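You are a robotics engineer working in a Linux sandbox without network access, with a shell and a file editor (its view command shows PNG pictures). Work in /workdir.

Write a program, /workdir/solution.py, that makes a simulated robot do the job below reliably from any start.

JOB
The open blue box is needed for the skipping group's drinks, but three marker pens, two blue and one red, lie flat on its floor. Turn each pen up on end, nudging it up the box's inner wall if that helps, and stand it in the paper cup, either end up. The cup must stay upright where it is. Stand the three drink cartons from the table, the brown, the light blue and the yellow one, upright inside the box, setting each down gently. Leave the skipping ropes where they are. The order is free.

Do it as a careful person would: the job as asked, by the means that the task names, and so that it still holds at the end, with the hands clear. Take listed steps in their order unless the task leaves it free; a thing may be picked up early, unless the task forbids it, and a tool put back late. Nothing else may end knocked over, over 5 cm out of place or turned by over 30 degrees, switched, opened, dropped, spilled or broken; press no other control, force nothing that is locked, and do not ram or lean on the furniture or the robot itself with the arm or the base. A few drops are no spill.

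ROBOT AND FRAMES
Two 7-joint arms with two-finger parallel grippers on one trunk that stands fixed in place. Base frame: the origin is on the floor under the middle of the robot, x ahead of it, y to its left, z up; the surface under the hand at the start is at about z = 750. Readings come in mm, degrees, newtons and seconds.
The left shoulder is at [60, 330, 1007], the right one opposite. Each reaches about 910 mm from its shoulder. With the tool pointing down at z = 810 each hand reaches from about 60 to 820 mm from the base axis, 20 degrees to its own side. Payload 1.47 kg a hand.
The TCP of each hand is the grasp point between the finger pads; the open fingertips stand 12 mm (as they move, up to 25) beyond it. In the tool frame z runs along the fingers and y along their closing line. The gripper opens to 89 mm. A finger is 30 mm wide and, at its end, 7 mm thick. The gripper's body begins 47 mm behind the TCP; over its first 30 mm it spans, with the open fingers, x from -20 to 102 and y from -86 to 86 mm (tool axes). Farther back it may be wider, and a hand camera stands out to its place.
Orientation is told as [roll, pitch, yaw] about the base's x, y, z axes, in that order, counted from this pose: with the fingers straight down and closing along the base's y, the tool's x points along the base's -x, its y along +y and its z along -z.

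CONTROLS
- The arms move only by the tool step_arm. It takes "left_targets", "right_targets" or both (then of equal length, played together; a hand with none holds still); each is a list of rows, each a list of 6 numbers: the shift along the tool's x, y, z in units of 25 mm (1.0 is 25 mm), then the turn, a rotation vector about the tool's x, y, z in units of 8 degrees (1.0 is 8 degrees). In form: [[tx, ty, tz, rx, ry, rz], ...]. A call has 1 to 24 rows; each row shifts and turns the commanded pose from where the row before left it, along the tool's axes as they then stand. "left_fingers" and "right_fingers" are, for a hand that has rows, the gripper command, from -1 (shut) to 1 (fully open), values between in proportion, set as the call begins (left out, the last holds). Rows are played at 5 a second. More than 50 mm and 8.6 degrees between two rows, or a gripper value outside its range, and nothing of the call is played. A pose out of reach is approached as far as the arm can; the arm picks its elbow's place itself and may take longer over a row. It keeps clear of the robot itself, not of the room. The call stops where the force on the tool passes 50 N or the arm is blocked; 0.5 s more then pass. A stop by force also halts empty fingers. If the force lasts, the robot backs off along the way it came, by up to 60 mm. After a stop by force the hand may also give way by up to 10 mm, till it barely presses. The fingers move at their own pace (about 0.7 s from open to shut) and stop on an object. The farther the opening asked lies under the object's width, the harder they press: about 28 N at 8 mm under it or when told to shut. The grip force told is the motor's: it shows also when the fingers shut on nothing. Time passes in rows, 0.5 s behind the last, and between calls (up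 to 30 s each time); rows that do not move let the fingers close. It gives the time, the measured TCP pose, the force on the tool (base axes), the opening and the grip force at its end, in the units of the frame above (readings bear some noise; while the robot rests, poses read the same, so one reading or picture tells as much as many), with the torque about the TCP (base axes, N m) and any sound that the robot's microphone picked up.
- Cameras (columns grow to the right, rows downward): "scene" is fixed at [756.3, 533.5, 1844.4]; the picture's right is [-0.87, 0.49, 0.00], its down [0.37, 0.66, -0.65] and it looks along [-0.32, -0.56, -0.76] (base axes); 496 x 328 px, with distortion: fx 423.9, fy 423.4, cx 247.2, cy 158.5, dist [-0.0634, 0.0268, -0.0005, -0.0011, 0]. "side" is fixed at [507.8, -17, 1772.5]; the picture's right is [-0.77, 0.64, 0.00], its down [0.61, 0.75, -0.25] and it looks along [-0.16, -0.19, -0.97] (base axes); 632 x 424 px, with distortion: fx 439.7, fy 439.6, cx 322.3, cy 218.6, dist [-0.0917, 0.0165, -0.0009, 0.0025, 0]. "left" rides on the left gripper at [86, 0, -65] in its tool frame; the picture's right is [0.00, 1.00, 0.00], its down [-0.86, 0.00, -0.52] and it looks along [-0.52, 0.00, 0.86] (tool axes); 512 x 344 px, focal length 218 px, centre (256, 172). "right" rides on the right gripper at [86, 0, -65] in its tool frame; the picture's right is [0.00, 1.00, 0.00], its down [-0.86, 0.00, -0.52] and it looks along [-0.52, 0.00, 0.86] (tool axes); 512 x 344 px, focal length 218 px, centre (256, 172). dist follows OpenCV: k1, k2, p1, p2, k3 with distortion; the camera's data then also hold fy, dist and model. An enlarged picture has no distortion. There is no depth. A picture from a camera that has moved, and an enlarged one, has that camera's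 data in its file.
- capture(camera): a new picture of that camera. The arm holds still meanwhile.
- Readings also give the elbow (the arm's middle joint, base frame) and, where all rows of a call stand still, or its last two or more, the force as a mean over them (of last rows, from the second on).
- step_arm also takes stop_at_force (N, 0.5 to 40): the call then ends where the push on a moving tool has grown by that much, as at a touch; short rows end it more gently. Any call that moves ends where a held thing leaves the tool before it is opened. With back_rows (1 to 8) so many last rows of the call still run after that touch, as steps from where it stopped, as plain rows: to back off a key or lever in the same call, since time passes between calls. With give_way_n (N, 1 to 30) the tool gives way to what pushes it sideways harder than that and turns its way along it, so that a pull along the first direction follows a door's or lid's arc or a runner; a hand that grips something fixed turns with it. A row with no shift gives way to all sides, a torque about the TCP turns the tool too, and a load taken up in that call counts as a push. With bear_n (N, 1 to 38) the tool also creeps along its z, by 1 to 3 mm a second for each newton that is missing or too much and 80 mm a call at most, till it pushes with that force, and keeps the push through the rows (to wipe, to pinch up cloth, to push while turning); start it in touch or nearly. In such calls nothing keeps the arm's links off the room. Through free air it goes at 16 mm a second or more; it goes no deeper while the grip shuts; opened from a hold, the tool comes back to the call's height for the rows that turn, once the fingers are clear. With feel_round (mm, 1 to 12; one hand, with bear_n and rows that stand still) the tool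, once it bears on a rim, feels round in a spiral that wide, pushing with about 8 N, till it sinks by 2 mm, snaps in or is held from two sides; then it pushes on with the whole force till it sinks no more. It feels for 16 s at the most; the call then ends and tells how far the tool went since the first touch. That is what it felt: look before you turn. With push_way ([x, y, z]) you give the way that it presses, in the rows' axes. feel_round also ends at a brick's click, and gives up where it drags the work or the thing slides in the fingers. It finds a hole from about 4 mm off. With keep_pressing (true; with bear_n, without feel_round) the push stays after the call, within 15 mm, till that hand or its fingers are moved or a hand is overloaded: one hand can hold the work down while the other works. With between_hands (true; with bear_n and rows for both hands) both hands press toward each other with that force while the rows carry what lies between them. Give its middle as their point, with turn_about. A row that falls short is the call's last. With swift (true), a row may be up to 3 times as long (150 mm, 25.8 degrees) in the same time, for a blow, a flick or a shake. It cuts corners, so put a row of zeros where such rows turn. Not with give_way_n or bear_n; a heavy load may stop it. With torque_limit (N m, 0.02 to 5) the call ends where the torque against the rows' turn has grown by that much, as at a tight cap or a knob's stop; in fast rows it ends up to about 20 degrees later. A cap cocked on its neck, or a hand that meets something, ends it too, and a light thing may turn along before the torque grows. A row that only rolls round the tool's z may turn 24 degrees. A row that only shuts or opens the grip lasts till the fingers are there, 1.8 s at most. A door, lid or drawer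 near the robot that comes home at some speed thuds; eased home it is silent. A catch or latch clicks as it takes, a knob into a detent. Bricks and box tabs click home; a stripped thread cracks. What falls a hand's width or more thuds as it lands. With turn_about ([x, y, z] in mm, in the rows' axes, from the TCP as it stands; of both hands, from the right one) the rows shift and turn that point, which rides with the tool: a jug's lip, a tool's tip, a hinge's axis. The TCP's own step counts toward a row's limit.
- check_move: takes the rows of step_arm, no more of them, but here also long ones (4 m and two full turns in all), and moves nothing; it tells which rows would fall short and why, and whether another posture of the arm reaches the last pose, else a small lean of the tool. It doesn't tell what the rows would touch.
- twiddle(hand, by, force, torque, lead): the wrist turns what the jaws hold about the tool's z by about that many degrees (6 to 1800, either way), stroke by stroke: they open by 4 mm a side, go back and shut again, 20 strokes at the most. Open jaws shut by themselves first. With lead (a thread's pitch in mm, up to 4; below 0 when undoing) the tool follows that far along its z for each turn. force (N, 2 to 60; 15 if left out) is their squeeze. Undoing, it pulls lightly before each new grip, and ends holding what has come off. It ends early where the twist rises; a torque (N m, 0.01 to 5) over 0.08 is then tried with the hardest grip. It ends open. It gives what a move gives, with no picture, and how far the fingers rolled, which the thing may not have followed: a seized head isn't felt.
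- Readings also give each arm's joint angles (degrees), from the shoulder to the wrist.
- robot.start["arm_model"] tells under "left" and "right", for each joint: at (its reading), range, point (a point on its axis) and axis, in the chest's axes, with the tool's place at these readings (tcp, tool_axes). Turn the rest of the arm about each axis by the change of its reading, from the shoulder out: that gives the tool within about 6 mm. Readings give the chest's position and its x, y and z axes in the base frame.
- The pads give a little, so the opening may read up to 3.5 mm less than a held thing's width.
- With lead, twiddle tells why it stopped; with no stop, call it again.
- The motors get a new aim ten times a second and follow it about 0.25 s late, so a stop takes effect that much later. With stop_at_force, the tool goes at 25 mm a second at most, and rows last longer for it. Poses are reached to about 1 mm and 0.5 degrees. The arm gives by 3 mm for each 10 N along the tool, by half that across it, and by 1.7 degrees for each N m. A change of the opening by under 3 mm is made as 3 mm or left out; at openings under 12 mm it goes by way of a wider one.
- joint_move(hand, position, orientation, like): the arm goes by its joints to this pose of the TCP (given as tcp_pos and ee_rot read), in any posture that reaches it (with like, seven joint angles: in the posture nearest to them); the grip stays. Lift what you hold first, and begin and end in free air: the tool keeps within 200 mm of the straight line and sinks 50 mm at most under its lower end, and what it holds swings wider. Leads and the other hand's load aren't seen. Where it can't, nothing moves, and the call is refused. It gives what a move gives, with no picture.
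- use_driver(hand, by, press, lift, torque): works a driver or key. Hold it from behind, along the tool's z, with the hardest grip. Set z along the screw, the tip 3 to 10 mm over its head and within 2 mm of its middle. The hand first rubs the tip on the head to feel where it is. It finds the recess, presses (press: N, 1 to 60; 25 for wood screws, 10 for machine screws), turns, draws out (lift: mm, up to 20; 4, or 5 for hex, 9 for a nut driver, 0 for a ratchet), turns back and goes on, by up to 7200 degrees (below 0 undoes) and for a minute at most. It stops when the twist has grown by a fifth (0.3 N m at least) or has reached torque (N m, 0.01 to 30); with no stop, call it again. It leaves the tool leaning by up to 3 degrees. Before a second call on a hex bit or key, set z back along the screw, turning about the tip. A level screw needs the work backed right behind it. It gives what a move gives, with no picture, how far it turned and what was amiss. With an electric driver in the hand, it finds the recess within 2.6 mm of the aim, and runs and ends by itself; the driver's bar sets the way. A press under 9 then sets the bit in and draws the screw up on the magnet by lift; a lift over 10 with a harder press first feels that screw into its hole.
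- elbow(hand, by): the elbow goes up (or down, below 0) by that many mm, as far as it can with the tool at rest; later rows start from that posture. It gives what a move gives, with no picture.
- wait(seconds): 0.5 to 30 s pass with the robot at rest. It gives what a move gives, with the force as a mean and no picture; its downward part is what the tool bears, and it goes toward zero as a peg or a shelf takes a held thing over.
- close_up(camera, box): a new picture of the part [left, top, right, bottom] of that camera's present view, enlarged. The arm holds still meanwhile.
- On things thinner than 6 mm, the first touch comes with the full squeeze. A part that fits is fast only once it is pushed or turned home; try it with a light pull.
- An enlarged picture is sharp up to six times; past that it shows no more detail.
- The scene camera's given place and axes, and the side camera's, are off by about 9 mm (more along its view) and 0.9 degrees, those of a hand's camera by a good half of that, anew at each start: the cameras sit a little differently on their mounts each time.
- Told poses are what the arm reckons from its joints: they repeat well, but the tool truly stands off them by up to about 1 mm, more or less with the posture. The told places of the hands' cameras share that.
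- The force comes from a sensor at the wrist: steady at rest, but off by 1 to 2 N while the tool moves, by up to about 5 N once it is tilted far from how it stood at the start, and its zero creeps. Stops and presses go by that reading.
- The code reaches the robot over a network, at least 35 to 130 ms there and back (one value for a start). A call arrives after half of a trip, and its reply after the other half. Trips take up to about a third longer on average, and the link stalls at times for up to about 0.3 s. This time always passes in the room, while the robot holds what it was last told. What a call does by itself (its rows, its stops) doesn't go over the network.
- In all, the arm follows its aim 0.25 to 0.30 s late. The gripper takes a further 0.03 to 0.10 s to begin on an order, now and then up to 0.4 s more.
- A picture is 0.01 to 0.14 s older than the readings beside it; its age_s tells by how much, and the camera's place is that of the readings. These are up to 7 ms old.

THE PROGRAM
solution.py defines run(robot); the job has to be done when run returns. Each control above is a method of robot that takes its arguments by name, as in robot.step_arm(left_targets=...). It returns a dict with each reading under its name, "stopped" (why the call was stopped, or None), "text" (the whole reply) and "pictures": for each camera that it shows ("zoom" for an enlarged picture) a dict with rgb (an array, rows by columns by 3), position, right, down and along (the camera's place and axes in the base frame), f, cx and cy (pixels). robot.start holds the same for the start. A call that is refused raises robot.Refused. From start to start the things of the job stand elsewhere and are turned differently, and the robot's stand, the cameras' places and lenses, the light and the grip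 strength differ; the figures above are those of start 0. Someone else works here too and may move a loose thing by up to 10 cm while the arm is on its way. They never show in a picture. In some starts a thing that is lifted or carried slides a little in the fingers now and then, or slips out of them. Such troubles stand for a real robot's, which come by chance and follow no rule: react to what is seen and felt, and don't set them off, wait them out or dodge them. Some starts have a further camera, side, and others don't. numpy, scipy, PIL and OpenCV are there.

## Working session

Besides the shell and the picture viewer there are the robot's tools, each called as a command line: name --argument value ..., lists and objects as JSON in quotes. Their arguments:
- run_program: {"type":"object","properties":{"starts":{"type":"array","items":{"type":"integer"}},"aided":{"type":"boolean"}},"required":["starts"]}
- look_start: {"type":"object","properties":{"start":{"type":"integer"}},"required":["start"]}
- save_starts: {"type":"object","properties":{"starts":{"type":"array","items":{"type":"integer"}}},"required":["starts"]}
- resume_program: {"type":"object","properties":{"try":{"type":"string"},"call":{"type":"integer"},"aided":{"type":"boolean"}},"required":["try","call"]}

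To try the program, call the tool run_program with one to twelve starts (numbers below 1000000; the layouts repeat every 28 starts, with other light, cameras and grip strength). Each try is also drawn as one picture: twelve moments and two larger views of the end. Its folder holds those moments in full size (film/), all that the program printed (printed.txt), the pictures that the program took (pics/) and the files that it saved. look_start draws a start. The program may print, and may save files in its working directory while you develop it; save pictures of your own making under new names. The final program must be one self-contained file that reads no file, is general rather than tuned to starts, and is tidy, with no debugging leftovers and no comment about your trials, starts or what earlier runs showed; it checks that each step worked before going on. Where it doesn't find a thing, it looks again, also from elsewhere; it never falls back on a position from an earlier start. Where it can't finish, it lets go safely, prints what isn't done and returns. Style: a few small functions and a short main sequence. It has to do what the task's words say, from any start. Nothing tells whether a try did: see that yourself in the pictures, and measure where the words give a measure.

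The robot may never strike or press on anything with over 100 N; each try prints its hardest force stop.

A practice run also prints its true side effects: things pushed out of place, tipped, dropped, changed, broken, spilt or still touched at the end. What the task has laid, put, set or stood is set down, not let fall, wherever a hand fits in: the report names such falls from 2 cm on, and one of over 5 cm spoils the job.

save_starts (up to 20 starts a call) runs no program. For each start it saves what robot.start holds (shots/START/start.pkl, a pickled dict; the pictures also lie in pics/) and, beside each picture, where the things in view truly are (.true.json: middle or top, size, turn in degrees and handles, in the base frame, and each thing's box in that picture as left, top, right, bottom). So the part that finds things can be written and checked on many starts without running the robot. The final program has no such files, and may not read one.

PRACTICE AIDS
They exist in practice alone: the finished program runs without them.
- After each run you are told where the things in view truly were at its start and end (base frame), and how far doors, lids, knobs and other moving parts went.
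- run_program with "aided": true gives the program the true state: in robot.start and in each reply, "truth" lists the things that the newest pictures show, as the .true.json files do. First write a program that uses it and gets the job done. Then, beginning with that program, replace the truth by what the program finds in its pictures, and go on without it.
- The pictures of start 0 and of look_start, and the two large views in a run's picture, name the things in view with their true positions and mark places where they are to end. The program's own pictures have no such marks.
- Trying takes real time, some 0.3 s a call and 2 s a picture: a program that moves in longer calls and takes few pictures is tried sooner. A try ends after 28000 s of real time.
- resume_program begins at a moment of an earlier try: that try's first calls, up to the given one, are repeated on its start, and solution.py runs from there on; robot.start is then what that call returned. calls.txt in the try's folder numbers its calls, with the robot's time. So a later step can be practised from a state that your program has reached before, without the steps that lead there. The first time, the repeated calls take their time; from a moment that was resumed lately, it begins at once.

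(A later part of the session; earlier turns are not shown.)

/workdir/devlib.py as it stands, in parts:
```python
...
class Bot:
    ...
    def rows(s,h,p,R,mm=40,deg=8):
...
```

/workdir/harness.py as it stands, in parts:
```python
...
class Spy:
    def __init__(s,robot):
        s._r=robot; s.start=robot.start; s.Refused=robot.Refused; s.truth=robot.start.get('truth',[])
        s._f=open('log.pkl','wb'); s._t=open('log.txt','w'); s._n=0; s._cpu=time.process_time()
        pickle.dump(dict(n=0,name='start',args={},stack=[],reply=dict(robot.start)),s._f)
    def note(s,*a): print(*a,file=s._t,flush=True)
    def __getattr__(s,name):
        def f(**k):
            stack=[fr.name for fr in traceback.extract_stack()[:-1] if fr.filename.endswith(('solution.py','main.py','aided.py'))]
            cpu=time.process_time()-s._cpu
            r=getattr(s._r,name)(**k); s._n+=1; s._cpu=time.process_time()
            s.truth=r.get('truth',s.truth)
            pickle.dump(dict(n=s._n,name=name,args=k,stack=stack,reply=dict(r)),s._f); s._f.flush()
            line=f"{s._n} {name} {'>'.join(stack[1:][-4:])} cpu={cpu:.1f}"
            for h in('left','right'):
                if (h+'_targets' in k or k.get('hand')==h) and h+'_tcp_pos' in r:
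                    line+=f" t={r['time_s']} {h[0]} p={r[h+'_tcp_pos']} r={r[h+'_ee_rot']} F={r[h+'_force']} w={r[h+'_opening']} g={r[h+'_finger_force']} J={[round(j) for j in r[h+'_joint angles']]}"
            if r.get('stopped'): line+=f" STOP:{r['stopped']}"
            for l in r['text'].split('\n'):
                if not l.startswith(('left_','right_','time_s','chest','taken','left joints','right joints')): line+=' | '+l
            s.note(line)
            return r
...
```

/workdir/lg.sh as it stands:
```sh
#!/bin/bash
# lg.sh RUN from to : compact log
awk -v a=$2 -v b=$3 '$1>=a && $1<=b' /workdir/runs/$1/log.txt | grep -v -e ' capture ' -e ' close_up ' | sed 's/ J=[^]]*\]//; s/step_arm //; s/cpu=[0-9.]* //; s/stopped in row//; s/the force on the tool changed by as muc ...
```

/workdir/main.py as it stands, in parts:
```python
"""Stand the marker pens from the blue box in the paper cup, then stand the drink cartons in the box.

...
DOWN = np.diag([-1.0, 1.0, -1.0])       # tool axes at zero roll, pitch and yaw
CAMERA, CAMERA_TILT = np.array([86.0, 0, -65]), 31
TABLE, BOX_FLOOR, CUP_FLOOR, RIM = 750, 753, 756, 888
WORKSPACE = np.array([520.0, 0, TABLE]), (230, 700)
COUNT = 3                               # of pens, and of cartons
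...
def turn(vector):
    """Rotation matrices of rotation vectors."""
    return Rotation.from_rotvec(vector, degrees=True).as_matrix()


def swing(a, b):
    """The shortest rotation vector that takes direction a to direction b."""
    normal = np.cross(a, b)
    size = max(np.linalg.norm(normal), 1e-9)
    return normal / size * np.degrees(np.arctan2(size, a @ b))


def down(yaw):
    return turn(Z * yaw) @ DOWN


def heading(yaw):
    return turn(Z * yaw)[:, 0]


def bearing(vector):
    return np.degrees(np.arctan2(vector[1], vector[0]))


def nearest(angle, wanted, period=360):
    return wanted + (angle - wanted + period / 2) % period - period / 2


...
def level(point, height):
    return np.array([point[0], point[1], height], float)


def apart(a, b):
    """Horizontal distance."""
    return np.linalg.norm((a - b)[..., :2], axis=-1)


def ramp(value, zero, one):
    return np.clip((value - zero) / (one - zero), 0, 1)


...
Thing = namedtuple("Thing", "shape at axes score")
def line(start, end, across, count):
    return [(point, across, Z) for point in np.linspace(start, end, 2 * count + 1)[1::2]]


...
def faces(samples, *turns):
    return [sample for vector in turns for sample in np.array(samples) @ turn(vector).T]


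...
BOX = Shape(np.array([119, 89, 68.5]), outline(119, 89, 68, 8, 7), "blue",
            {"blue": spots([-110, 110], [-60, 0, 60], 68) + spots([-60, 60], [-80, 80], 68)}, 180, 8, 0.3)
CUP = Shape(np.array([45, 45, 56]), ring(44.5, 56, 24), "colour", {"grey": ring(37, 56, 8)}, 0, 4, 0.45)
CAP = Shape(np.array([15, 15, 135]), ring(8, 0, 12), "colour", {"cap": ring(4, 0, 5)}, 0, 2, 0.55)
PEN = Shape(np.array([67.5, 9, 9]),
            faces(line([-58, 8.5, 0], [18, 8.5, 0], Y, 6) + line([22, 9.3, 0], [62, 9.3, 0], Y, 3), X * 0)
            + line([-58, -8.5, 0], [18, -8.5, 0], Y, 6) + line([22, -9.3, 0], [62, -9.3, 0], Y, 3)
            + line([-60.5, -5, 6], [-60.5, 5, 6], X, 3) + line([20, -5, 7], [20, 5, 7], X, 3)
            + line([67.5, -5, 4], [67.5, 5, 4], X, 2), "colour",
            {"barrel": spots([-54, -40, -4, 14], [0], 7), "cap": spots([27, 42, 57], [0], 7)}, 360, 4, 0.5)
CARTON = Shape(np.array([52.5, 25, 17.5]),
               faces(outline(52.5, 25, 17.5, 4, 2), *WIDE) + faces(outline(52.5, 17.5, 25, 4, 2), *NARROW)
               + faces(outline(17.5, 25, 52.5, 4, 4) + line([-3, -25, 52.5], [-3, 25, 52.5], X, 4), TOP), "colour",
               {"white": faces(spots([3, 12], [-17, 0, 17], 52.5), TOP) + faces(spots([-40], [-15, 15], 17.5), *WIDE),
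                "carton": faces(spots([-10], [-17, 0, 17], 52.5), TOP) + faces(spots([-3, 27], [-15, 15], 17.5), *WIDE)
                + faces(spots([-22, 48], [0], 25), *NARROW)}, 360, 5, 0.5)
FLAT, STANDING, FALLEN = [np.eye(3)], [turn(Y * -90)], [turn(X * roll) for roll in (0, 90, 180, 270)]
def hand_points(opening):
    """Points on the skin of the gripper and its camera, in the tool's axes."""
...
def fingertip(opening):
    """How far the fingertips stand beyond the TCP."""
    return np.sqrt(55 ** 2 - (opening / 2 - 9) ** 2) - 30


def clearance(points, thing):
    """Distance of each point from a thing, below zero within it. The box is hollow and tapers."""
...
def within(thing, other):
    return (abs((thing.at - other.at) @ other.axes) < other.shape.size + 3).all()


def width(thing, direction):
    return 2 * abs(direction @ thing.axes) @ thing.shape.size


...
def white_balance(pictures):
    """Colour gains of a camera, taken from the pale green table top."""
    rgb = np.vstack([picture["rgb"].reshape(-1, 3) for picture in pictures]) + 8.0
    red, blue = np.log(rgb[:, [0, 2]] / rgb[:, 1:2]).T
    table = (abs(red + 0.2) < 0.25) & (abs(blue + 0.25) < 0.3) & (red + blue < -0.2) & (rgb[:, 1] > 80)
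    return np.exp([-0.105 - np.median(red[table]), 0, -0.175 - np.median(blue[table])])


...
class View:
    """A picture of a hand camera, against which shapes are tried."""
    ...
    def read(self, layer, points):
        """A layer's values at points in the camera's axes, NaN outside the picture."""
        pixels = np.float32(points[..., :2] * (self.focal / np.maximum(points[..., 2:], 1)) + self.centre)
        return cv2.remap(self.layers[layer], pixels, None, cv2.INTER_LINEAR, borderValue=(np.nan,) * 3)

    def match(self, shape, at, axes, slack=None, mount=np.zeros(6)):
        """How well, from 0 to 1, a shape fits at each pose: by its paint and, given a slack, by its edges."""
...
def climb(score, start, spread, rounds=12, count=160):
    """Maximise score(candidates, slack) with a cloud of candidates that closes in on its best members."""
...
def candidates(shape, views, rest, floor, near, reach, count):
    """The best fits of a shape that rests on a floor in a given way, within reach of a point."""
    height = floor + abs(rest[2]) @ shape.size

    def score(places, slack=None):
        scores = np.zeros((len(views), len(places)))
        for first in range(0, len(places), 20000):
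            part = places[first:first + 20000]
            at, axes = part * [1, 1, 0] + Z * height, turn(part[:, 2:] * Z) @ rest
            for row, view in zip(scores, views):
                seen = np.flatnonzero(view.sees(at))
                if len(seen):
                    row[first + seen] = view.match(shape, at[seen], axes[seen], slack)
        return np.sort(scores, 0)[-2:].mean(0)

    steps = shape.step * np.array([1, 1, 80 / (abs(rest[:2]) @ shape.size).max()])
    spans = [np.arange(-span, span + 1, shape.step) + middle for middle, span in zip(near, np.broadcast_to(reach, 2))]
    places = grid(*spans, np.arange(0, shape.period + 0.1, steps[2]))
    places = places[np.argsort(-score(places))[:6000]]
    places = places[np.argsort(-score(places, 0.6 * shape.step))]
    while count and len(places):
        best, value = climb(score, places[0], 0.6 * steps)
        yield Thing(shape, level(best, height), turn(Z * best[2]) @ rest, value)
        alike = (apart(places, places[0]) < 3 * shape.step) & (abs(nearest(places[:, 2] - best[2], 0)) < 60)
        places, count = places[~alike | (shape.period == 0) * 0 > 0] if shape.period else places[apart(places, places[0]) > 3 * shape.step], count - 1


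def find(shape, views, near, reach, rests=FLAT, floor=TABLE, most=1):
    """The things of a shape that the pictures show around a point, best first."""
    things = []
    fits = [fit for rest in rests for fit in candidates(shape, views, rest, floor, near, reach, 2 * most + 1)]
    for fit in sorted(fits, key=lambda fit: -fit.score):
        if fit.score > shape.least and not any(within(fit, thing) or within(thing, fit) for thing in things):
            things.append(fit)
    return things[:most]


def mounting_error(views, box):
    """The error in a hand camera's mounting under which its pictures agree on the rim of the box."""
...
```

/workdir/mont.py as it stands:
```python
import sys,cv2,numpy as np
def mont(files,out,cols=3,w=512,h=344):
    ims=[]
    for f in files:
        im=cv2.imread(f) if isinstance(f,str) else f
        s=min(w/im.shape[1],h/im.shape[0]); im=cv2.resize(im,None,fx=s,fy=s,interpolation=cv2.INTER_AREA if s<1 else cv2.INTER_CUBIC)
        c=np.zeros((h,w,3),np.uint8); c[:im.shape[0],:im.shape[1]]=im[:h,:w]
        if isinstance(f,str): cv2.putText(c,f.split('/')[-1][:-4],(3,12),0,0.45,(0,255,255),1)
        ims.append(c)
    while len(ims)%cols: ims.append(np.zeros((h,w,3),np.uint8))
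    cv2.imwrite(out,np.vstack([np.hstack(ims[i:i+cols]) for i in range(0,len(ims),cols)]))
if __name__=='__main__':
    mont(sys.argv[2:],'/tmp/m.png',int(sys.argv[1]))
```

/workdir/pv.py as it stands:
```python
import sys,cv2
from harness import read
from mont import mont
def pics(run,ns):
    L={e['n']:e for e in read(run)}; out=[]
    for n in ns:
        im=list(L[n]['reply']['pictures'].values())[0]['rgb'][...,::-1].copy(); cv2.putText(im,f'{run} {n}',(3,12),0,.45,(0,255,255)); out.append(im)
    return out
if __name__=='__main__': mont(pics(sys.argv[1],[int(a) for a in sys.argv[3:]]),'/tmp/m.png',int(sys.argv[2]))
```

```bash
cd /workdir && python - <<'E'
s=open('main.py').read()
a=s.index("        alike = (apart"); b=s.index("\n\n\ndef find(")
s=s[:a]+"""        alike = (apart(places, places[0]) < 3 * shape.step) & (abs(nearest(places[:, 2] - places[0, 2], 0)) < 60)
        places, count = places[~alike], count - 1"""+s[b:]
s=s.replace("""            faces(line([-58, 8.5, 0], [18, 8.5, 0], Y, 6) + line([22, 9.3, 0], [62, 9.3, 0], Y, 3), X * 0)
""","""            line([-58, 8.5, 0], [18, 8.5, 0], Y, 6) + line([22, 9.3, 0], [62, 9.3, 0], Y, 3)
""")
s+='''

# ------------------------------------------------------------------ the arms

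class Retry(Exception):
    """A step did not work: look again and start the item anew."""


def check(passed, problem):
    if not passed:
        raise Retry(problem)


class Arm:
    """One arm with its gripper and hand camera. A pose is (place of the TCP, axes of the tool)."""

    def __init__(self, robot, side, readings):
        self.robot, self.side, self.readings = robot, side, readings
        self.sign = 1 if side == "left" else -1
        self.shoulder = np.array(readings["chest position"]) + [60, 330 * self.sign, 0]
        self.gains, self.mount = np.ones(3), np.zeros(6)
        self.load = None                # the held thing, in the tool's axes

    @property
    def pose(self):
        angles = Rotation.from_euler("xyz", self.readings[self.side + "_ee_rot"], degrees=True)
        return np.array(self.readings[self.side + "_tcp_pos"]), angles.as_matrix() @ DOWN

    @property
    def opening(self):
        return self.readings[self.side + "_opening"]

    def angles(self, axes):
        """The tool's lean, as a rotation vector, and its yaw within the wrist's range."""
        lean = swing(-Z, axes[:, 2])
        return np.append(lean, nearest(bearing(turn(-lean) @ -axes[:, 0]), 160 * self.sign))

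    def strain(self, at, axes):
        """About how many mm a pose lies beyond the arm's reach or the wrist's range, below zero within."""
        x, y, z = (at - self.shoulder) @ axes
        return max(np.hypot(np.hypot(x, y) - 76, z - 247) - 645, abs(self.angles(axes)[3] - 160 * self.sign) - 150)

    def eased(self, at, axes, pivot):
        """A pose leaned about a pivot, if need be, till the arm reaches it."""
        outward = np.cross(pivot - self.shoulder, Z)
        leans = turn(np.arange(0, 26)[:, None] * outward / np.linalg.norm(outward))
        poses = [(pivot + lean @ (at - pivot), lean @ axes) for lean in leans]
        return next((pose for pose in poses if self.strain(*pose) < 0), poses[-1])

    def step(self, rows, opening=None, **options):
        if opening is not None:
            options[self.side + "_fingers"] = float(np.clip(opening / 44.4 - 1, -1, 1))
        self.readings.update(self.robot.step_arm(**{self.side + "_targets": rows}, **options))
        return not self.readings["stopped"]

    def move(self, *poses, pace=40, **options):
        """Go through poses in straight lines, by pace mm a row. Tells whether the last one was reached."""
        (at, axes), rows = self.pose, []
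        for goal, goal_axes in poses:
            first, last = self.angles(axes), self.angles(goal_axes)
            count = int(max(np.linalg.norm(goal - at) / pace, np.linalg.norm(last - first) / min(pace / 2, 7.5))) + 1
            for angles in np.linspace(first, last, count + 1)[1:]:
                turned = turn(angles[:3]) @ down(angles[3])
                spin = Rotation.from_matrix(axes.T @ turned).as_rotvec(degrees=True)
                rows.append(np.append((goal - at) @ axes / count / 25, spin / 8).tolist())
                axes = turned
            at = goal
        played = all(self.step(rows[i:i + 24], **options) for i in range(0, len(rows), 24))
        return played and np.linalg.norm(self.pose[0] - at) < 5 and np.abs(self.pose[1] - axes).max() < 0.05

    def grip(self, opening):
        self.step([[0] * 6], opening)

    def rise(self, height=1000):
        at, axes = self.pose
        if at[2] < height - 5:
            self.move(self.eased(level(at, height), axes, level(at, height - 100)), pace=30)

    def park(self):
        """Go aside, out of the other arm's way and into a posture that suits the work."""
        self.rise()
        at, yaw = [400, 470 * self.sign, 1130], 90 * self.sign
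        try:
            self.readings.update(self.robot.joint_move(hand=self.side, position=at, orientation=[0, 0, yaw],
                                                       like=[45, -37, -43, 110, -25, 98, -85]))
        except self.robot.Refused:
            self.move((np.array(at), down(yaw)))

    def picture(self, eye=None, yaw=90, tilt=CAMERA_TILT):
        """A picture from where the hand is, or from a point above the table with the empty hand wide open."""
        if eye is not None:
            axes = down(yaw * self.sign) @ turn(Y * tilt)
            self.move(self.eased(eye - axes @ CAMERA, axes, eye), opening=89)
        return self.robot.capture(camera=self.side)["pictures"][self.side]

    def look(self, *where):
        return View(self.picture(*where), self.gains, self.mount)

    def holds(self):
        return self.load is not None and abs(self.opening - width(self.load, Y)) < 7

    def take(self, thing):
        """Shut the fingers on a thing."""
        at, axes = self.pose
        self.grip(0)
        self.load = thing._replace(at=(thing.at - at) @ axes * [1, 0, 1], axes=axes.T @ thing.axes)
        check(self.holds(), "the fingers missed it")

    def release(self):
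        self.grip(self.opening + 14)
        self.load = None

    def measure(self):
        """Look how the held thing sits in the fingers now, and return it in the base frame."""
        check(self.holds(), "it slipped out")
        (at, axes), view, load = self.pose, self.look(), self.load
        length = load.axes[:, 0] * [1, 0, 1] / np.hypot(*load.axes[::2, 0])
        if load.shape is PEN:
            face = np.cross(length, Y) * np.sign(np.cross(length, Y) @ (CAMERA - load.at))
            load = load._replace(axes=np.column_stack([length, np.cross(face, length), face]))
        else:
            load = load._replace(axes=turn(swing(load.axes[:, 0], length)) @ load.axes)

        def poses(q):
            return load.at + q[..., :3], turn(q[..., 3:]) @ load.axes

        def score(q, slack):
            places, turns = poses(q)
            return view.match(load.shape, at + places @ axes.T, axes @ turns, slack)

        best, value = climb(score, np.zeros(6), [5, 1, 5, 1, 6, 1], 24, 400)
        check(value > 0.4, "it does not sit in the fingers as it should")
        self.load = Thing(load.shape, *poses(best), value)
        return Thing(load.shape, at + axes @ self.load.at, axes @ self.load.axes, value)

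    def pose_for(self, centre, own, wanted, axes):
        """The pose near some axes that puts the load at a point, and a direction in the hand as wanted."""
        axes = turn(swing(axes @ own, wanted)) @ axes
        return centre - axes @ self.load.at, axes


# ------------------------------------------------------------------ knowing where things are

class Scene:
    """The two arms, and the box, the cup and the cartons as last seen."""

    def __init__(self, robot):
        readings = dict(robot.start)
        self.arms = [Arm(robot, side, readings) for side in ("left", "right")]
        self.box, self.cup, self.cartons, self.feet, self.surveys = None, None, [], [], 0

    def nearer(self, point):
        return min(self.arms, key=lambda arm: apart(arm.shoulder, point))

    def other(self, arm):
        return self.arms[arm is self.arms[0]]

    def inside(self, thing):
        return within(thing, self.box)

    def obstacles(self, target):
        cup = [self.cup._replace(at=self.cup.at + 30 * Z)] if self.cup else []
        return [self.box] + cup + [carton for carton in self.cartons if not within(carton, target)]


def survey(scene):
    """Pictures of the whole work area, from other points each time."""
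    views, shift = [], (0, 70, -40)[scene.surveys % 3]
    scene.surveys += 1
    for arm in scene.arms:
        pictures = [arm.picture(np.array([x + shift, y * arm.sign, 1230.0]))
                    for x, y in ((440, 570), (500, 400), (430, 230), (500, 60))]
        arm.park()
        arm.gains = white_balance(pictures)
        views += [View(picture, arm.gains, arm.mount) for picture in pictures]
    scene.box = (find(BOX, views, *WORKSPACE) or [None])[0] or scene.box
    check(scene.box, "the box is not to be seen")
    return views


def calibrate(scene):
    """Measure how each hand camera sits on its mount."""
    survey(scene)
    for arm in scene.arms:
        views = [View(arm.picture(level(scene.box.at + [x, y * arm.sign, 0], z), yaw, tilt), arm.gains, np.zeros(6))
                 for x, y, z, yaw, tilt in ((0, 0, 1200, 90, 31), (-30, 30, 1090, 60, 31), (0, -50, 1100, 90, 5),
                                            (0, 20, 1150, 130, 31), (-40, 0, 1100, 200, 31))]
        arm.park()
        arm.mount, score = mounting_error(views, (find(BOX, views, scene.box.at, 110) or [scene.box])[0])
        check(score > 0.7, "the pictures of the box do not agree")


def take_stock(scene):
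    """Survey the table for the cup and the cartons. Returns the pictures."""
    views = survey(scene)
    scene.cup = (find(CUP, views, *WORKSPACE) or [None])[0]
    scene.cartons = find(CARTON, views, *WORKSPACE, STANDING, most=COUNT)
    if len(scene.cartons) < COUNT:
        scene.cartons = find(CARTON, views, *WORKSPACE, STANDING + FALLEN, most=COUNT)
    return views


def look_again(arm, thing, rests=FLAT, floor=TABLE):
    """Look down on a thing that may have been moved. Returns it as it stands now, and the picture."""
    for shift in ([0, 0, 0], [0, 30, 0], [40, -40, 0], [-40, 40, 0]):
        view = arm.look(level(thing.at + shift, 1150))
        for reach in (16, 120):
            found = find(thing.shape, [view], thing.at, reach, rests, floor)
            if found and apart(found[0].at, thing.at) < 15:
                return found[0], view
        thing = (found or [thing])[0]
    raise Retry("it is no longer where it was")


def unmoved(view, thing):
    """A thing's place from a last, near look before the hand closes in."""
    floor = thing.at[2] - width(thing, Z) / 2
    rest = turn(Z * -bearing(thing.axes[:, 1])) @ thing.axes
    found = find(thing.shape, [view], thing.at, 16, [rest], floor)
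    check(found and apart(found[0].at, thing.at) < 8, "it has been moved")
    return found[0]


# ------------------------------------------------------------------ taking things

def hand_clearance(pose, opening, obstacles):
    points = pose[0] + hand_points(opening) @ pose[1].T
    return min(clearance(points, obstacle).min() for obstacle in obstacles)


def astride(point, head, aside, pitch, opening, height):
    """The pose with the fingers round a point, leaning out from the side, and their lowest corner at a height."""
    lean = np.cross(aside, Z) / max(np.linalg.norm(aside), 1e-9) * np.degrees(np.arctan2(np.linalg.norm(aside), 80))
    axes = turn(lean) @ down(bearing(-head)) @ turn(Y * pitch)
    lowest = point[2] + (hand_points(opening) @ axes[2]).min()
    return point + axes[:, 2] * (height - lowest) / axes[2, 2], axes


def lying_way(scene, thing, end, shift, pitch):
    """Poses that take a lying thing with one end left free: to enter, to straddle it, and to sweep it
    from the box's wall to the middle, where the hand has room to stand upright."""
    head, across = end * thing.axes[:, 0], np.cross(Z, thing.axes[:, 0])
    point, span = thing.at - shift * head, width(thing, across)
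    aside = across * np.clip((point - scene.box.at) @ across, -50, 50) * scene.inside(thing)
    top = thing.at[2] + width(thing, Z) / 2
    depth = max(top - width(thing, Z) + 1, top - 26)
    enter = [astride(point - aside, head, 0 * aside, pitch, span + 9, height) for height in (RIM + 17, top + 28)]
    straddle = [astride(point, head, aside, pitch, span + 9, height)
                for height in (top + 6, depth + 7 * ramp(np.linalg.norm(aside), 20, 0))]
    sweep = [astride(point - aside * done, head, aside * (1 - done), pitch, span + 3, depth) for done in (0.25, 0.5, 0.75, 1)]
    return enter, straddle, sweep


def lying_grasp(scene, arm, thing):
    """The choice of end, shift and pitch that leaves the most room, and its cost."""
    span, obstacles = width(thing, np.cross(Z, thing.axes[:, 0])), scene.obstacles(thing)

    def cost(choice):
        end, shift, pitch = choice
        enter, straddle, sweep = lying_way(scene, thing, *choice)
        room = min(hand_clearance(straddle[1], span + 9, obstacles), hand_clearance(sweep[3], span + 3, obstacles))
        strain = max(arm.strain(*pose) for pose in enter + straddle)
        return max(6 - room, 0) + max(strain, 0) + 0.1 * pitch + 0.05 * abs(shift - 20) + (end < 0)

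    choices = [(end, shift, pitch) for end in (1, -1)[:1 + (thing.shape is PEN)]
               for shift, pitch in product((0, 10, 20, 30), (0, 8, 16, 24))
               if thing.shape.size[0] + shift + 1.3 * pitch - overlap(thing) >= 58]
    return min((cost(choice), choice) for choice in choices)


def overlap(thing):
    """How far the fingers reach over the end of a thing that they hold upright."""
    return 22 if thing.shape is PEN else 31


def take_lying(scene, arm, thing):
    _, choice = lying_grasp(scene, arm, thing)
    span = width(thing, np.cross(Z, thing.axes[:, 0]))
    check(arm.move(lying_way(scene, thing, *choice)[0][0], opening=span + 9), "the hand cannot get over it")
    seen = unmoved(arm.look(), thing)
    thing = thing._replace(at=seen.at, axes=turn(Z * nearest(bearing(seen.axes[:, 0]) - bearing(thing.axes[:, 0]), 0, 180)) @ thing.axes)
    enter, straddle, sweep = lying_way(scene, thing, *choice)
    check(arm.move(*enter, straddle[0], pace=25), "the way down is blocked")
    arm.move(straddle[1], stop_at_force=4)
    check(np.linalg.norm(arm.pose[0] - straddle[1][0]) < 6, "the fingers landed on it")
    arm.grip(span + 3)
    arm.move(*sweep, pace=5)
    arm.take(thing._replace(at=thing.at + (sweep[3][0] - astride(thing.at - choice[1] * choice[0] * thing.axes[:, 0], choice[0] * thing.axes[:, 0], np.zeros(3), choice[2], span + 3, 760)[0]) * [1, 1, 0]))
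    arm.move(enter[1], enter[0], pace=30)
    arm.rise(950)


def hand_over(scene, giver):
    """Over the box, pass a thing that one hand holds crosswise to the other, which takes it by its end."""
    taker, head = scene.other(giver), np.array([0, -giver.sign * np.cos(np.radians(42)), np.sin(np.radians(42))])
    free_end = giver.load.axes[:, 0] * np.sign(giver.load.axes[0, 0])
    tilted = turn(X * -45 * giver.sign) @ down(90 * giver.sign)
    giver.move(giver.pose_for(level(scene.box.at, 980), free_end, head, tilted))
    thing = giver.measure()
    head = thing.axes[:, 0] * np.sign(thing.axes[:, 0] @ head)
    axes = turn(swing(-Z, -head)) @ down(90 * taker.sign)
    span = width(giver.load, Y)
    at = thing.at + head * (thing.shape.size[0] - overlap(thing) + fingertip(span))
    check(taker.move((at + 70 * head + [0, 60 * taker.sign, 40], axes), (at + 45 * head, axes), opening=span + 22),
          "the other hand cannot get to it")
    thing = giver.measure()
    at = thing.at + head * (thing.shape.size[0] - overlap(thing) + fingertip(span))
    check(taker.move((at, axes), stop_at_force=5) and giver.holds(), "the other hand did not get round it")
    taker.take(thing)
    giver.release()
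    at, axes = giver.pose
    giver.move((at - 60 * axes[:, 2], axes))
    giver.park()
    return taker


def take_standing(scene, arm, carton):
    """Take a standing carton by its top, from the side that leaves the fingers most room."""
    def way(quarter, spare):
        axes = down(bearing(carton.axes[:, 2]) + 90 * quarter)
        span = width(carton, axes[:, 1])
        return (carton.at + Z * (52.5 - overlap(carton) + fingertip(span)), axes), span + spare

    def cost(choice):
        pose, opening = way(*choice)
        return (max(8 - hand_clearance(pose, opening, scene.obstacles(carton)), 0) + 2 * (choice[0] % 2) - 0.2 * choice[1]
                + max(arm.strain(*pose), 0) + 0.005 * abs(arm.angles(pose[1])[3] - 120 * arm.sign))

    choice = min(product(range(4), (22, 12)), key=cost)
    (at, axes), opening = way(*choice)
    check(arm.move(arm.eased(level(at, 940), axes, at), opening=opening), "the hand cannot get over it")
    seen = unmoved(arm.look(), carton)
    carton = carton._replace(at=seen.at)
    (at, axes), _ = way(*choice)
    check(arm.move((at + 42 * Z, axes)) and arm.move((at, axes), stop_at_force=4), "the fingers landed on it")
    arm.take(carton)
    arm.rise(1005)


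# ------------------------------------------------------------------ setting things down

def upright_pose(arm, foot, axis, yaw):
    """The pose that stands the held thing on a point, along an axis."""
    head = arm.load.axes[:, 0] * -np.sign(arm.load.axes[2, 0])
    return arm.pose_for(foot + axis * arm.load.shape.size[0], head, axis, down(yaw))


def set_down(arm, pose, axis, force):
    """Lower the held thing along an axis till it stands, let go and withdraw."""
    at, axes = pose
    arm.move((at - 5 * axis, axes), stop_at_force=force)
    check(arm.holds(), "it slipped out")
    check((arm.pose[0] - at) @ axis < 15, "it met something on the way down")
    arm.release()
    arm.move((at + 60 * axis, axes))


def caps_in(cup, view):
    """Bearings, from the cup's middle, of the pens that stand in it."""
    return [bearing(cap.at - cup.at) for cap in find(CAP, [view], cup.at, 48, floor=TABLE, most=COUNT) if apart(cap.at, cup.at) < 55]


def stand_in_cup(scene, arm):
    """Stand the held pen in the cup, leaning on the part of the rim that is farthest from the other pens."""
    yaw = 90 * arm.sign
    for _ in range(3):
        check(arm.move((level(arm.pose[0], 1060), down(yaw)), arm.eased(level(scene.cup.at, 1045), down(yaw), scene.cup.at)),
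              "it slipped out")
        view = arm.look()
        cup = find(CUP, [view], scene.cup.at, 120)
        check(cup, "the cup is no longer where it was")
        moved, scene.cup = apart(cup[0].at, scene.cup.at), cup[0]
        if moved < 15:
            break
    taken = caps_in(scene.cup, view) + scene.feet
    side = max(yaw + np.arange(0, 360, 10), key=lambda a: min([115] + [abs(nearest(a - b, 0)) for b in taken]))
    foot, axis = level(scene.cup.at, CUP_FLOOR) + 12 * heading(side), turn(heading(side + 90) * 8) @ Z
    arm.measure()
    at, axes = upright_pose(arm, foot, axis, yaw)
    arm.move(arm.eased(level(at + 6 * heading(side), at[2] + 122), axes, foot + 122 * Z))
    set_down(arm, (at, axes), axis, 2)
    scene.feet.append(side)


def free_slot(scene, arm):
    """The free place on the box's middle line that is nearest to the arm, and the yaw to set a carton there."""
    along = scene.box.axes[:, 0]
    others = [carton for carton in scene.cartons if scene.inside(carton)]
    slots = [level(scene.box.at + along * offset, BOX_FLOOR) for offset in (-58, 0, 58)]
    free = [slot for slot in slots if all(clearance(slot + 10 * Z, other) > 24 for other in others)]
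    check(free, "there is no room in the box")
    return min(free, key=lambda slot: apart(slot, arm.shoulder)), nearest(bearing(along), 90 * arm.sign, 180)


def stand_in_box(scene, arm):
    """Stand the held carton on a free place in the box."""
    foot, yaw = free_slot(scene, arm)
    at, axes = upright_pose(arm, foot, Z, yaw)
    check(arm.move(arm.eased(at + 152 * Z, axes, foot + 152 * Z)), "it slipped out")
    unmoved(arm.look(), scene.box)
    arm.measure()
    at, axes = upright_pose(arm, foot, Z, yaw)
    arm.move(arm.eased(at + 140 * Z, axes, foot + 140 * Z), (at + 60 * Z, axes), (at + 20 * Z, axes), pace=20)
    set_down(arm, (at, axes), Z, 3)
    arm.rise()


# ------------------------------------------------------------------ the job

def see_into_box(scene, arm):
    """Look into the box, note the cartons in it and return the pens that lie there."""
    scene.box, view = look_again(arm, scene.box)
    return [pen for pen in find(PEN, [view], scene.box.at, 64, floor=BOX_FLOOR, most=COUNT) if scene.inside(pen)], view


def move_pens(scene):
    for _ in range(COUNT):
        giver = scene.other(scene.nearer(scene.cup.at - scene.box.at))
        pens, _ = see_into_box(scene, giver)
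        if not pens:
            break
        take_lying(scene, giver, min(pens, key=lambda pen: abs((pen.at - scene.box.at) @ pen.axes[:, 1])))
        taker = hand_over(scene, giver)
        stand_in_cup(scene, taker)
        taker.look(level(scene.cup.at, 1150))
        taker.park()


def move_cartons(scene):
    for carton in [carton for carton in scene.cartons if not scene.inside(carton)]:
        arm = scene.nearer(carton.at - scene.box.at)
        seen, _ = look_again(arm, carton, STANDING)
        take_standing(scene, arm, seen)
        stand_in_box(scene, arm)
        scene.box, view = look_again(arm, scene.box)
        scene.cartons = [c for c in scene.cartons if not scene.inside(c) and c is not carton] + [
            c for c in find(CARTON, [view], scene.box.at, 80, STANDING, BOX_FLOOR, COUNT) if scene.inside(c)]
        arm.park()


def run(robot):
    scene = Scene(robot)
    for arm in scene.arms[::-1]:
        arm.park()
    calibrate(scene)
    take_stock(scene)
    move_pens(scene)
    move_cartons(scene)
'''
open('main.py','w').write(s)
E
cat > dev.py <<'E'
"""dev wrapper: logs calls, and what perception found against the truth"""
import sys,pickle,traceback,numpy as np
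import main as M
from harness import Spy
NAMES={id(M.BOX):'storage',id(M.CUP):'paper cup',id(M.PEN):'marker',id(M.CARTON):'carton',id(M.CAP):'marker'}
def instrument(spy):
    known={}
    def err(t):
        nm=NAMES.get(id(t.shape),'?'); c=[x for x in spy.seen if nm in x['name'] and 'centre' in x]
        if not c: return f'{t.score:.2f}@{np.round(t.at).tolist()}'
        x=min(c,key=lambda x:np.linalg.norm(t.at-x['centre'])); d=t.at-x['centre']
        if t.shape is M.CAP or np.linalg.norm(d)>12: return f'{t.score:.2f}@{np.round(t.at).astype(int).tolist()}'+('' if t.shape is M.CAP else '!')
        return f'{t.score:.2f}:{d[0]:.1f},{d[1]:.1f},{d[2]:.1f}'
    f0=M.find
    def find(shape,views,*a,**k):
        r=f0(shape,views,*a,**k); nm={id(M.CAP):'cap'}.get(id(shape),NAMES.get(id(shape)))
        spy.note(spy._n,'  find',nm,sys._getframe(1).f_code.co_name,len(views),*map(err,r)); return r
    M.find=find
    m0=M.Arm.measure
    def measure(s):
        b=s.load; r=m0(s); a=s.load
        spy.note(spy._n,'  measure',s.side,err(r),'shift',np.round(a.at-b.at,1).tolist(),'at',np.round(a.at,1).tolist(),'dir',np.round(a.axes[:,0],2).tolist()); return r
    M.Arm.measure=measure
    e0=M.mounting_error
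    def me(*a):
        r=e0(*a); spy.note(spy._n,'  mount',np.round(r[0],2).tolist(),round(float(r[1]),2)); return r
    M.mounting_error=me
    i0=M.Retry.__init__
    def init(s,p): i0(s,p); spy.note(spy._n,'  RETRY',p,'>'.join(f.name for f in traceback.extract_stack() if f.filename.endswith('main.py')))
    M.Retry.__init__=init
def run(robot,job=None):
    spy=Spy(robot); instrument(spy)
    try: (job or M.run)(spy)
    except Exception as e: spy.note(spy._n,'  CRASH',traceback.format_exc()); print('crash',repr(e)[:100])
    try: robot.capture(camera='scene')
    except Exception: pass
E
python - <<'E'
s=open('/workdir/harness.py').read()
s=s.replace("s._f=open('log.pkl','wb');","s.seen=list(s.truth); s._f=open('log.pkl','wb');")
s=s.replace("s.truth=r.get('truth',s.truth)\n","""s.truth=r.get('truth',s.truth)
            if r.get('pictures'): s.seen=(list(s.truth)+[x for x in s.seen if x not in s.truth])[:60]
""")
s=s.replace("'>'.join(stack[1:][-4:])","'>'.join([x for x in stack[1:] if x not in('<genexpr>','<listcomp>','step','picture')][-3:])")
open('/workdir/harness.py','w').write(s)
E
cat > solution.py <<'E'
import sys; sys.path.insert(0,'/workdir')
from dev import run
E
python -c "import dev"
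```

```text
(no output)
```

run_program --starts '[100]' --aided true

```text
start 100: the program ran to its end; ended at 125 s after 86 calls; force stops 0; side effects: marker is still touched; picture: runs/010_start100/film.png
truly, at the start (base frame, mm): marker pen middle [442.0, -26.0, 762.0], turned -77.0 degrees; paper cup middle [472.0, -394.0, 806.0], turned 131.0 degrees; marker pen middle [408.0, -34.0, 762.0], turned -77.0 degrees; marker pen middle [476.0, -18.0, 762.0], turned -77.0 degrees; cocoa milk carton middle [467.0, 265.0, 802.0], turned 30.0 degrees; blue storage box top [442.0, -26.0, 753.0], turned -77.0 degrees; plain milk carton middle [511.0, 369.0, 802.0], turned 55.0 degrees; banana milk carton middle [464.0, -616.0, 802.0], turned -178.0 degrees; left box clip middle [416.0, 90.0, 857.0], turned to 186.0 degrees (shut 0.0, open 186.0); right box clip middle [468.0, -142.0, 857.0], turned to 186.0 degrees (shut 0.0, open 186.0); blue storage box middle [442.0, -26.0, 819.0], turned -77.0 degrees
truly, at the end (base frame, mm): marker pen middle [471.0, -422.0, 823.0], turned -85.0 degrees; paper cup middle [472.0, -395.0, 807.0], turned 131.0 degrees; marker pen middle [408.0, -34.0, 762.0], turned -77.0 degrees; marker pen middle [476.0, -18.0, 762.0], turned -77.0 degrees; cocoa milk carton middle [467.0, 265.0, 802.0], turned 30.0 degrees; blue storage box top [442.0, -26.0, 753.0], turned -77.0 degrees; plain milk carton middle [511.0, 369.0, 802.0], turned 55.0 degrees; banana milk carton middle [464.0, -616.0, 802.0], turned -178.0 degrees; blue cord of the green skipping rope middle [697.0, -348.0, 753.0]; right box clip middle [468.0, -142.0, 857.0], turned to 186.0 degrees (shut 0.0, open 186.0); yellow cord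 of the blue skipping rope middle [836.0, -482.0, 753.0]; blue storage box middle [442.0, -26.0, 819.0], turned -77.0 degrees; green counter handle swivel middle [826.0, -228.0, 763.0], turned to 0.0 degrees (shut 0.0, open 360.0)
truly, parts that move: left box clip turns from 0 (shut) to 186 (open) degrees: 186 at the start, 186 to 186 on the way, 186 at the end; right box clip turns from 0 (shut) to 186 (open) degrees: 186 at the start, 186 to 186 on the way, 186 at the end; pink-corded blue plain handle swivel turns from 0 (shut) to 360 (open) degrees: 0 at the start, 0 to 0 on the way, 0 at the end; pink-corded blue counter handle swivel turns from 0 (shut) to 360 (open) degrees: 0 at the start, 0 to 0 on the way, 0 at the end; green counter handle swivel turns from 0 (shut) to 360 (open) degrees: 0 at the start, 0 to 0 on the way, 0 at the end
crash Retry('it met something on the way down')
```

```bash
cd /workdir
bash lg.sh 010_start100 20 90 170 | grep -v -e 'survey' -e calibrate -e joint_move | tail -42; python pv.py 010_start100 3 $(grep capture runs/010_start100/log.txt | tail -6 | cut -d' ' -f1)
```

```text
31   mount [1.44, -1.65, 10.68, 0.41, 0.32, -0.05] 0.88
42   mount [-2.47, -0.6, -4.08, -0.02, -0.04, 0.58] 0.86
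60   find paper cup take_stock 8 0.73:-0.2,0.2,0.0
60   find carton take_stock 8 0.75:-2.0,0.2,0.5 0.68:0.6,0.9,0.5 0.67:0.8,0.7,0.5
61 look_again>look>move t=90.9 l p=[441.2, 14.6, 1050.0] r=[0.2, 30.6, 90.0] F=[-0.4, 0.2, 0.2] w=88.8 g=0.1
62   find storage look_again 1 0.60:0.1,0.5,-0.5
62   find marker see_into_box 1 0.80:2.3,0.4,0.0 0.70:2.7,0.4,0.0 0.60:2.6,1.1,0.0
63 move_pens>take_lying>move t=92.9 l p=[437.8, -7.7, 930.5] r=[0.2, 0.5, 101.7] F=[-0.2, 0.1, 0.2] w=26.7 g=0.0
64   find marker unmoved 1 0.79:1.9,1.1,0.0
65 move_pens>take_lying>move t=95.0 l p=[439.8, -4.2, 801.4] r=[-1.4, 0.0, 102.1] F=[0.2, 0.0, 0.6] w=26.7 g=0.2
66 move_pens>take_lying>move t=96.2 l p=[438.6, -5.5, 785.8] r=[-1.4, 0.0, 102.1] F=[-0.1, 0.1, 0.3] w=26.7 g=0.0
67 move_pens>take_lying>grip t=97.2 l p=[438.5, -5.5, 785.8] r=[-1.4, 0.0, 102.1] F=[-0.1, 0.0, 0.2] w=20.8 g=0.0
68 move_pens>take_lying>move t=98.7 l p=[438.0, -6.7, 778.7] r=[0.1, -0.2, 102.1] F=[0.2, 0.2, 0.2] w=20.8 g=0.0
69 take_lying>take>grip t=99.7 l p=[437.6, -6.4, 778.5] r=[0.0, -0.2, 102.1] F=[0.0, 0.4, 0.2] w=16.5 g=27.5
70 move_pens>take_lying>move t=101.5 l p=[437.1, -4.9, 930.5] r=[-0.2, 0.0, 102.1] F=[0.2, 0.7, -0.1] w=16.5 g=28.3
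71 take_lying>rise>move t=102.3 l p=[437.7, -5.5, 949.4] r=[-0.2, 0.0, 102.1] F=[-0.3, 0.3, 0.0] w=16.5 g=28.1
72 move_pens>hand_over>move t=104.0 l p=[441.9, 0.2, 979.9] r=[-0.2, 42.0, 89.8] F=[0.3, 0.2, -0.2] w=16.5 g=28.0
73   measure left 0.75:1.3,1.6,1.7 shift [1.8, 0.6, -1.6] at [20.9, 0.6, 15.1] dir [1.0, 0.0, 0.01]
74 move_pens>hand_over>move t=106.9 r p=[441.0, -112.6, 1058.1] r=[0.5, 48.6, -89.7] F=[0.7, -0.6, 1.0] w=42.9 g=0.0
75   measure left 0.75:1.4,1.3,1.7 shift [0.1, -0.0, -0.0] at [21.0, 0.5, 15.0] dir [1.0, 0.0, 0.01]
76 move_pens>hand_over>move t=109.4 r p=[440.5, -78.6, 1029.6] r=[0.7, 48.6, -89.6] F=[0.5, -0.8, 1.1] w=42.9 g=0.0
77 hand_over>take>grip t=111.1 r p=[440.8, -78.6, 1029.5] r=[0.6, 49.1, -89.4] F=[-1.1, -0.5, 1.1] w=20.0 g=28.1
78 hand_over>release>grip t=112.1 l p=[442.5, -0.4, 980.0] r=[0.0, 41.9, 90.2] F=[0.0, 0.5, 0.1] w=30.5 g=0.0
79 move_pens>hand_over>move t=113.1 l p=[441.9, 39.8, 1024.6] r=[0.0, 41.9, 90.1] F=[-0.3, -0.3, 0.3] w=30.5 g=0.0
81 move_pens>stand_in_cup>move t=118.8 r p=[471.7, -393.9, 1045.2] r=[-0.1, -0.1, -90.2] F=[0.4, -0.4, -0.2] w=20.0 g=27.9
82   find paper cup stand_in_cup 1 0.68:-0.3,0.5,0.0
82   find cap caps_in 1
83   measure right 0.68@[472, -387, 990]! shift [7.3, -0.0, -15.5] at [7.1, -0.0, 55.3] dir [0.04, 0.0, -1.0]
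84 move_pens>stand_in_cup>move t=120.2 r p=[471.8, -437.8, 997.2] r=[0.3, 10.5, -90.1] F=[0.1, -0.5, -0.4] w=20.0 g=27.5
85 stand_in_cup>set_down>move t=125.3 r p=[471.3, -432.3, 892.3] r=[0.1, 10.4, -89.7] F=[0.1, -0.1, 0.8] w=20.0 g=27.7 STOP: 4 (right hand): touch
85   RETRY it met something on the way down run>move_pens>stand_in_cup>set_down>check
85   CRASH Traceback (most recent call last):
```

View /tmp/m.png

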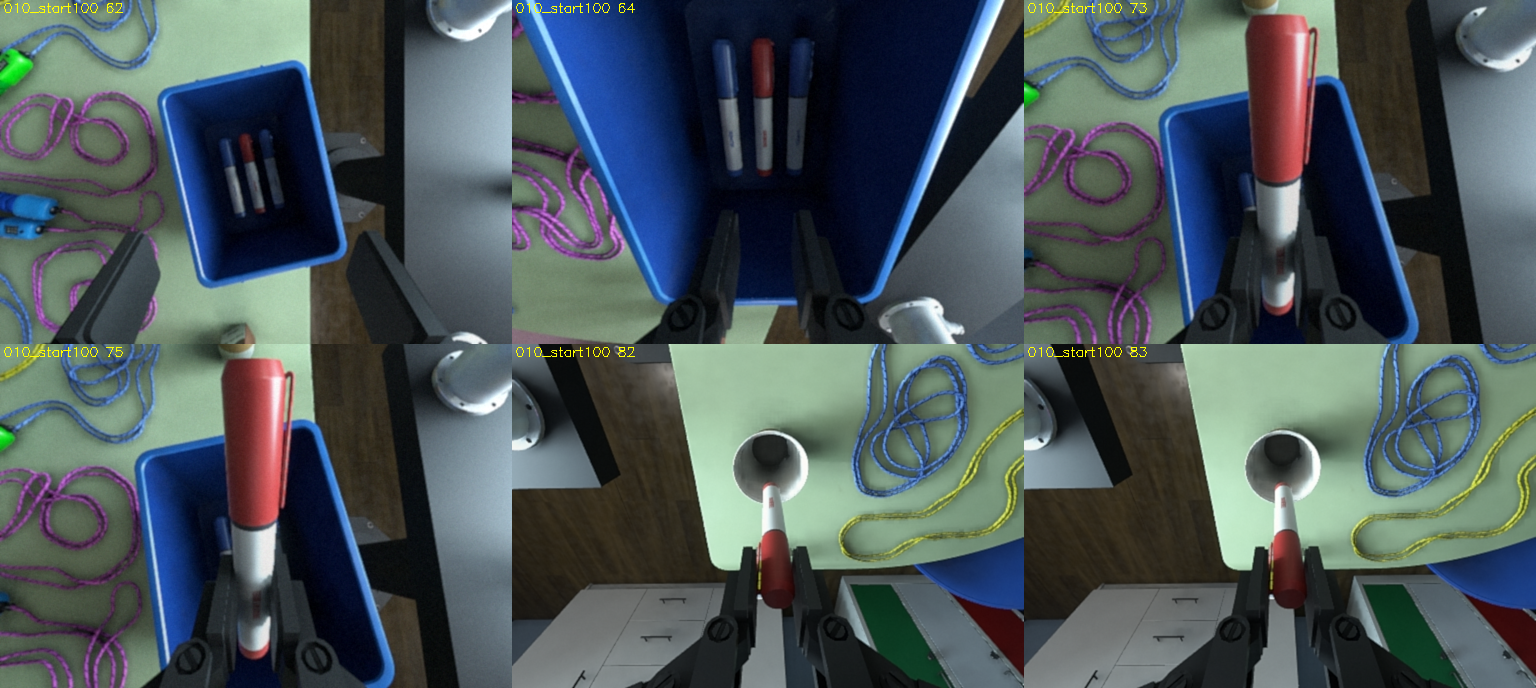

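```bash
cd /workdir && cat > dl.py <<'E'
"""helpers to rebuild views from a logged run"""
from main import *
from harness import read
import re,ast,functools
class Run:
    def __init__(s,run):
        s.L={e['n']:e for e in read(run)}; txt=open(f'/workdir/runs/{run}/log.txt').read(); s.txt=txt
        m=[ast.literal_eval(x) for x in re.findall(r'mount (\[.*?\])',txt)]; s.mount=dict(zip(('left','right'),map(np.array,m[-2:])))
        s.gains={h:white_balance([e['reply']['pictures'][h] for e in s.L.values() if e['name']=='capture' and e['args']['camera']==h][:4]) for h in s.mount}
    def pic(s,n): return list(s.L[n]['reply']['pictures'].values())[0]
    def view(s,n): h=s.L[n]['args']['camera']; return View(s.pic(n),s.gains[h],s.mount[h])
    def readings(s,n):
        while 'left_tcp_pos' not in s.L[n]['reply']: n-=1
        return s.L[n]['reply']
    def pose(s,n,h=None):
        h=h or s.L[n]['args']['camera']; r=s.readings(n)
        return np.array(r[h+'_tcp_pos']),Rotation.from_euler('xyz',r[h+'_ee_rot'],degrees=True).as_matrix()@DOWN
    def truth(s,n,name): return [t for t in s.L[n]['reply'].get('truth',[]) if name in t['name'] and 'centre' in t]
def proj(v,P): c=(np.asarray(P)-v.at)@v.axes; return c[...,:2]/c[...,2:]*v.focal+v.centre
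def draw(im,v,t,s=1,o=(0,0)):
    for p,a,n in t.shape.edges:
        P=t.at+t.axes@p
        if (t.axes@n)@(v.at-P)/np.linalg.norm(v.at-P)>.15: cv2.circle(im,tuple(np.int32(((proj(v,P)-o+.5)*s-.5)*16)),24,(0,255,255),-1,cv2.LINE_AA,4)
E
python - <<'E'
from dl import *
R=Run('010_start100'); out=[]
for n,d in ((73,[1,0,0.01]),):
    v=R.view(n); p,Q=R.pose(n); t=min(R.truth(n,'marker'),key=lambda t:np.linalg.norm(t['centre']-p)); print(t,(t['centre']-p)@Q)
    c=np.array([20.9,0.6,15.1]); 
    for z in (0,8):
        P=c+np.arange(-75,75,.1)[None,:,None]*X+np.arange(-16,16,.1)[:,None,None]*Y-z*Z
        im=cv2.remap(R.pic(n)['rgb'][...,::-1].copy(),np.float32(proj(v,p+P@Q.T)),None,cv2.INTER_CUBIC)
        for x in range(-70,75,10): cv2.line(im,((x+75)*10,150),((x+75)*10,170),(0,255,0)); cv2.putText(im,str(x),((x+75)*10-10,12),0,.4,(0,255,255))
        for y in (-8.5,8.5): im[int((y+16)*10),::6]=(0,255,0)
        out.append(im)
cv2.imwrite('/tmp/m.png',np.vstack(out))
E
```

```text
{'name': 'marker pen', 'centre': [440.0, -27.0, 981.0], 'size': [135.0, 20.0, 18.0], 'yaw': -90.0, 'tilt': 42, 'foot_top_z': [929.0, 1034.0]} [20.95438849  1.86572443 17.38081343]
```

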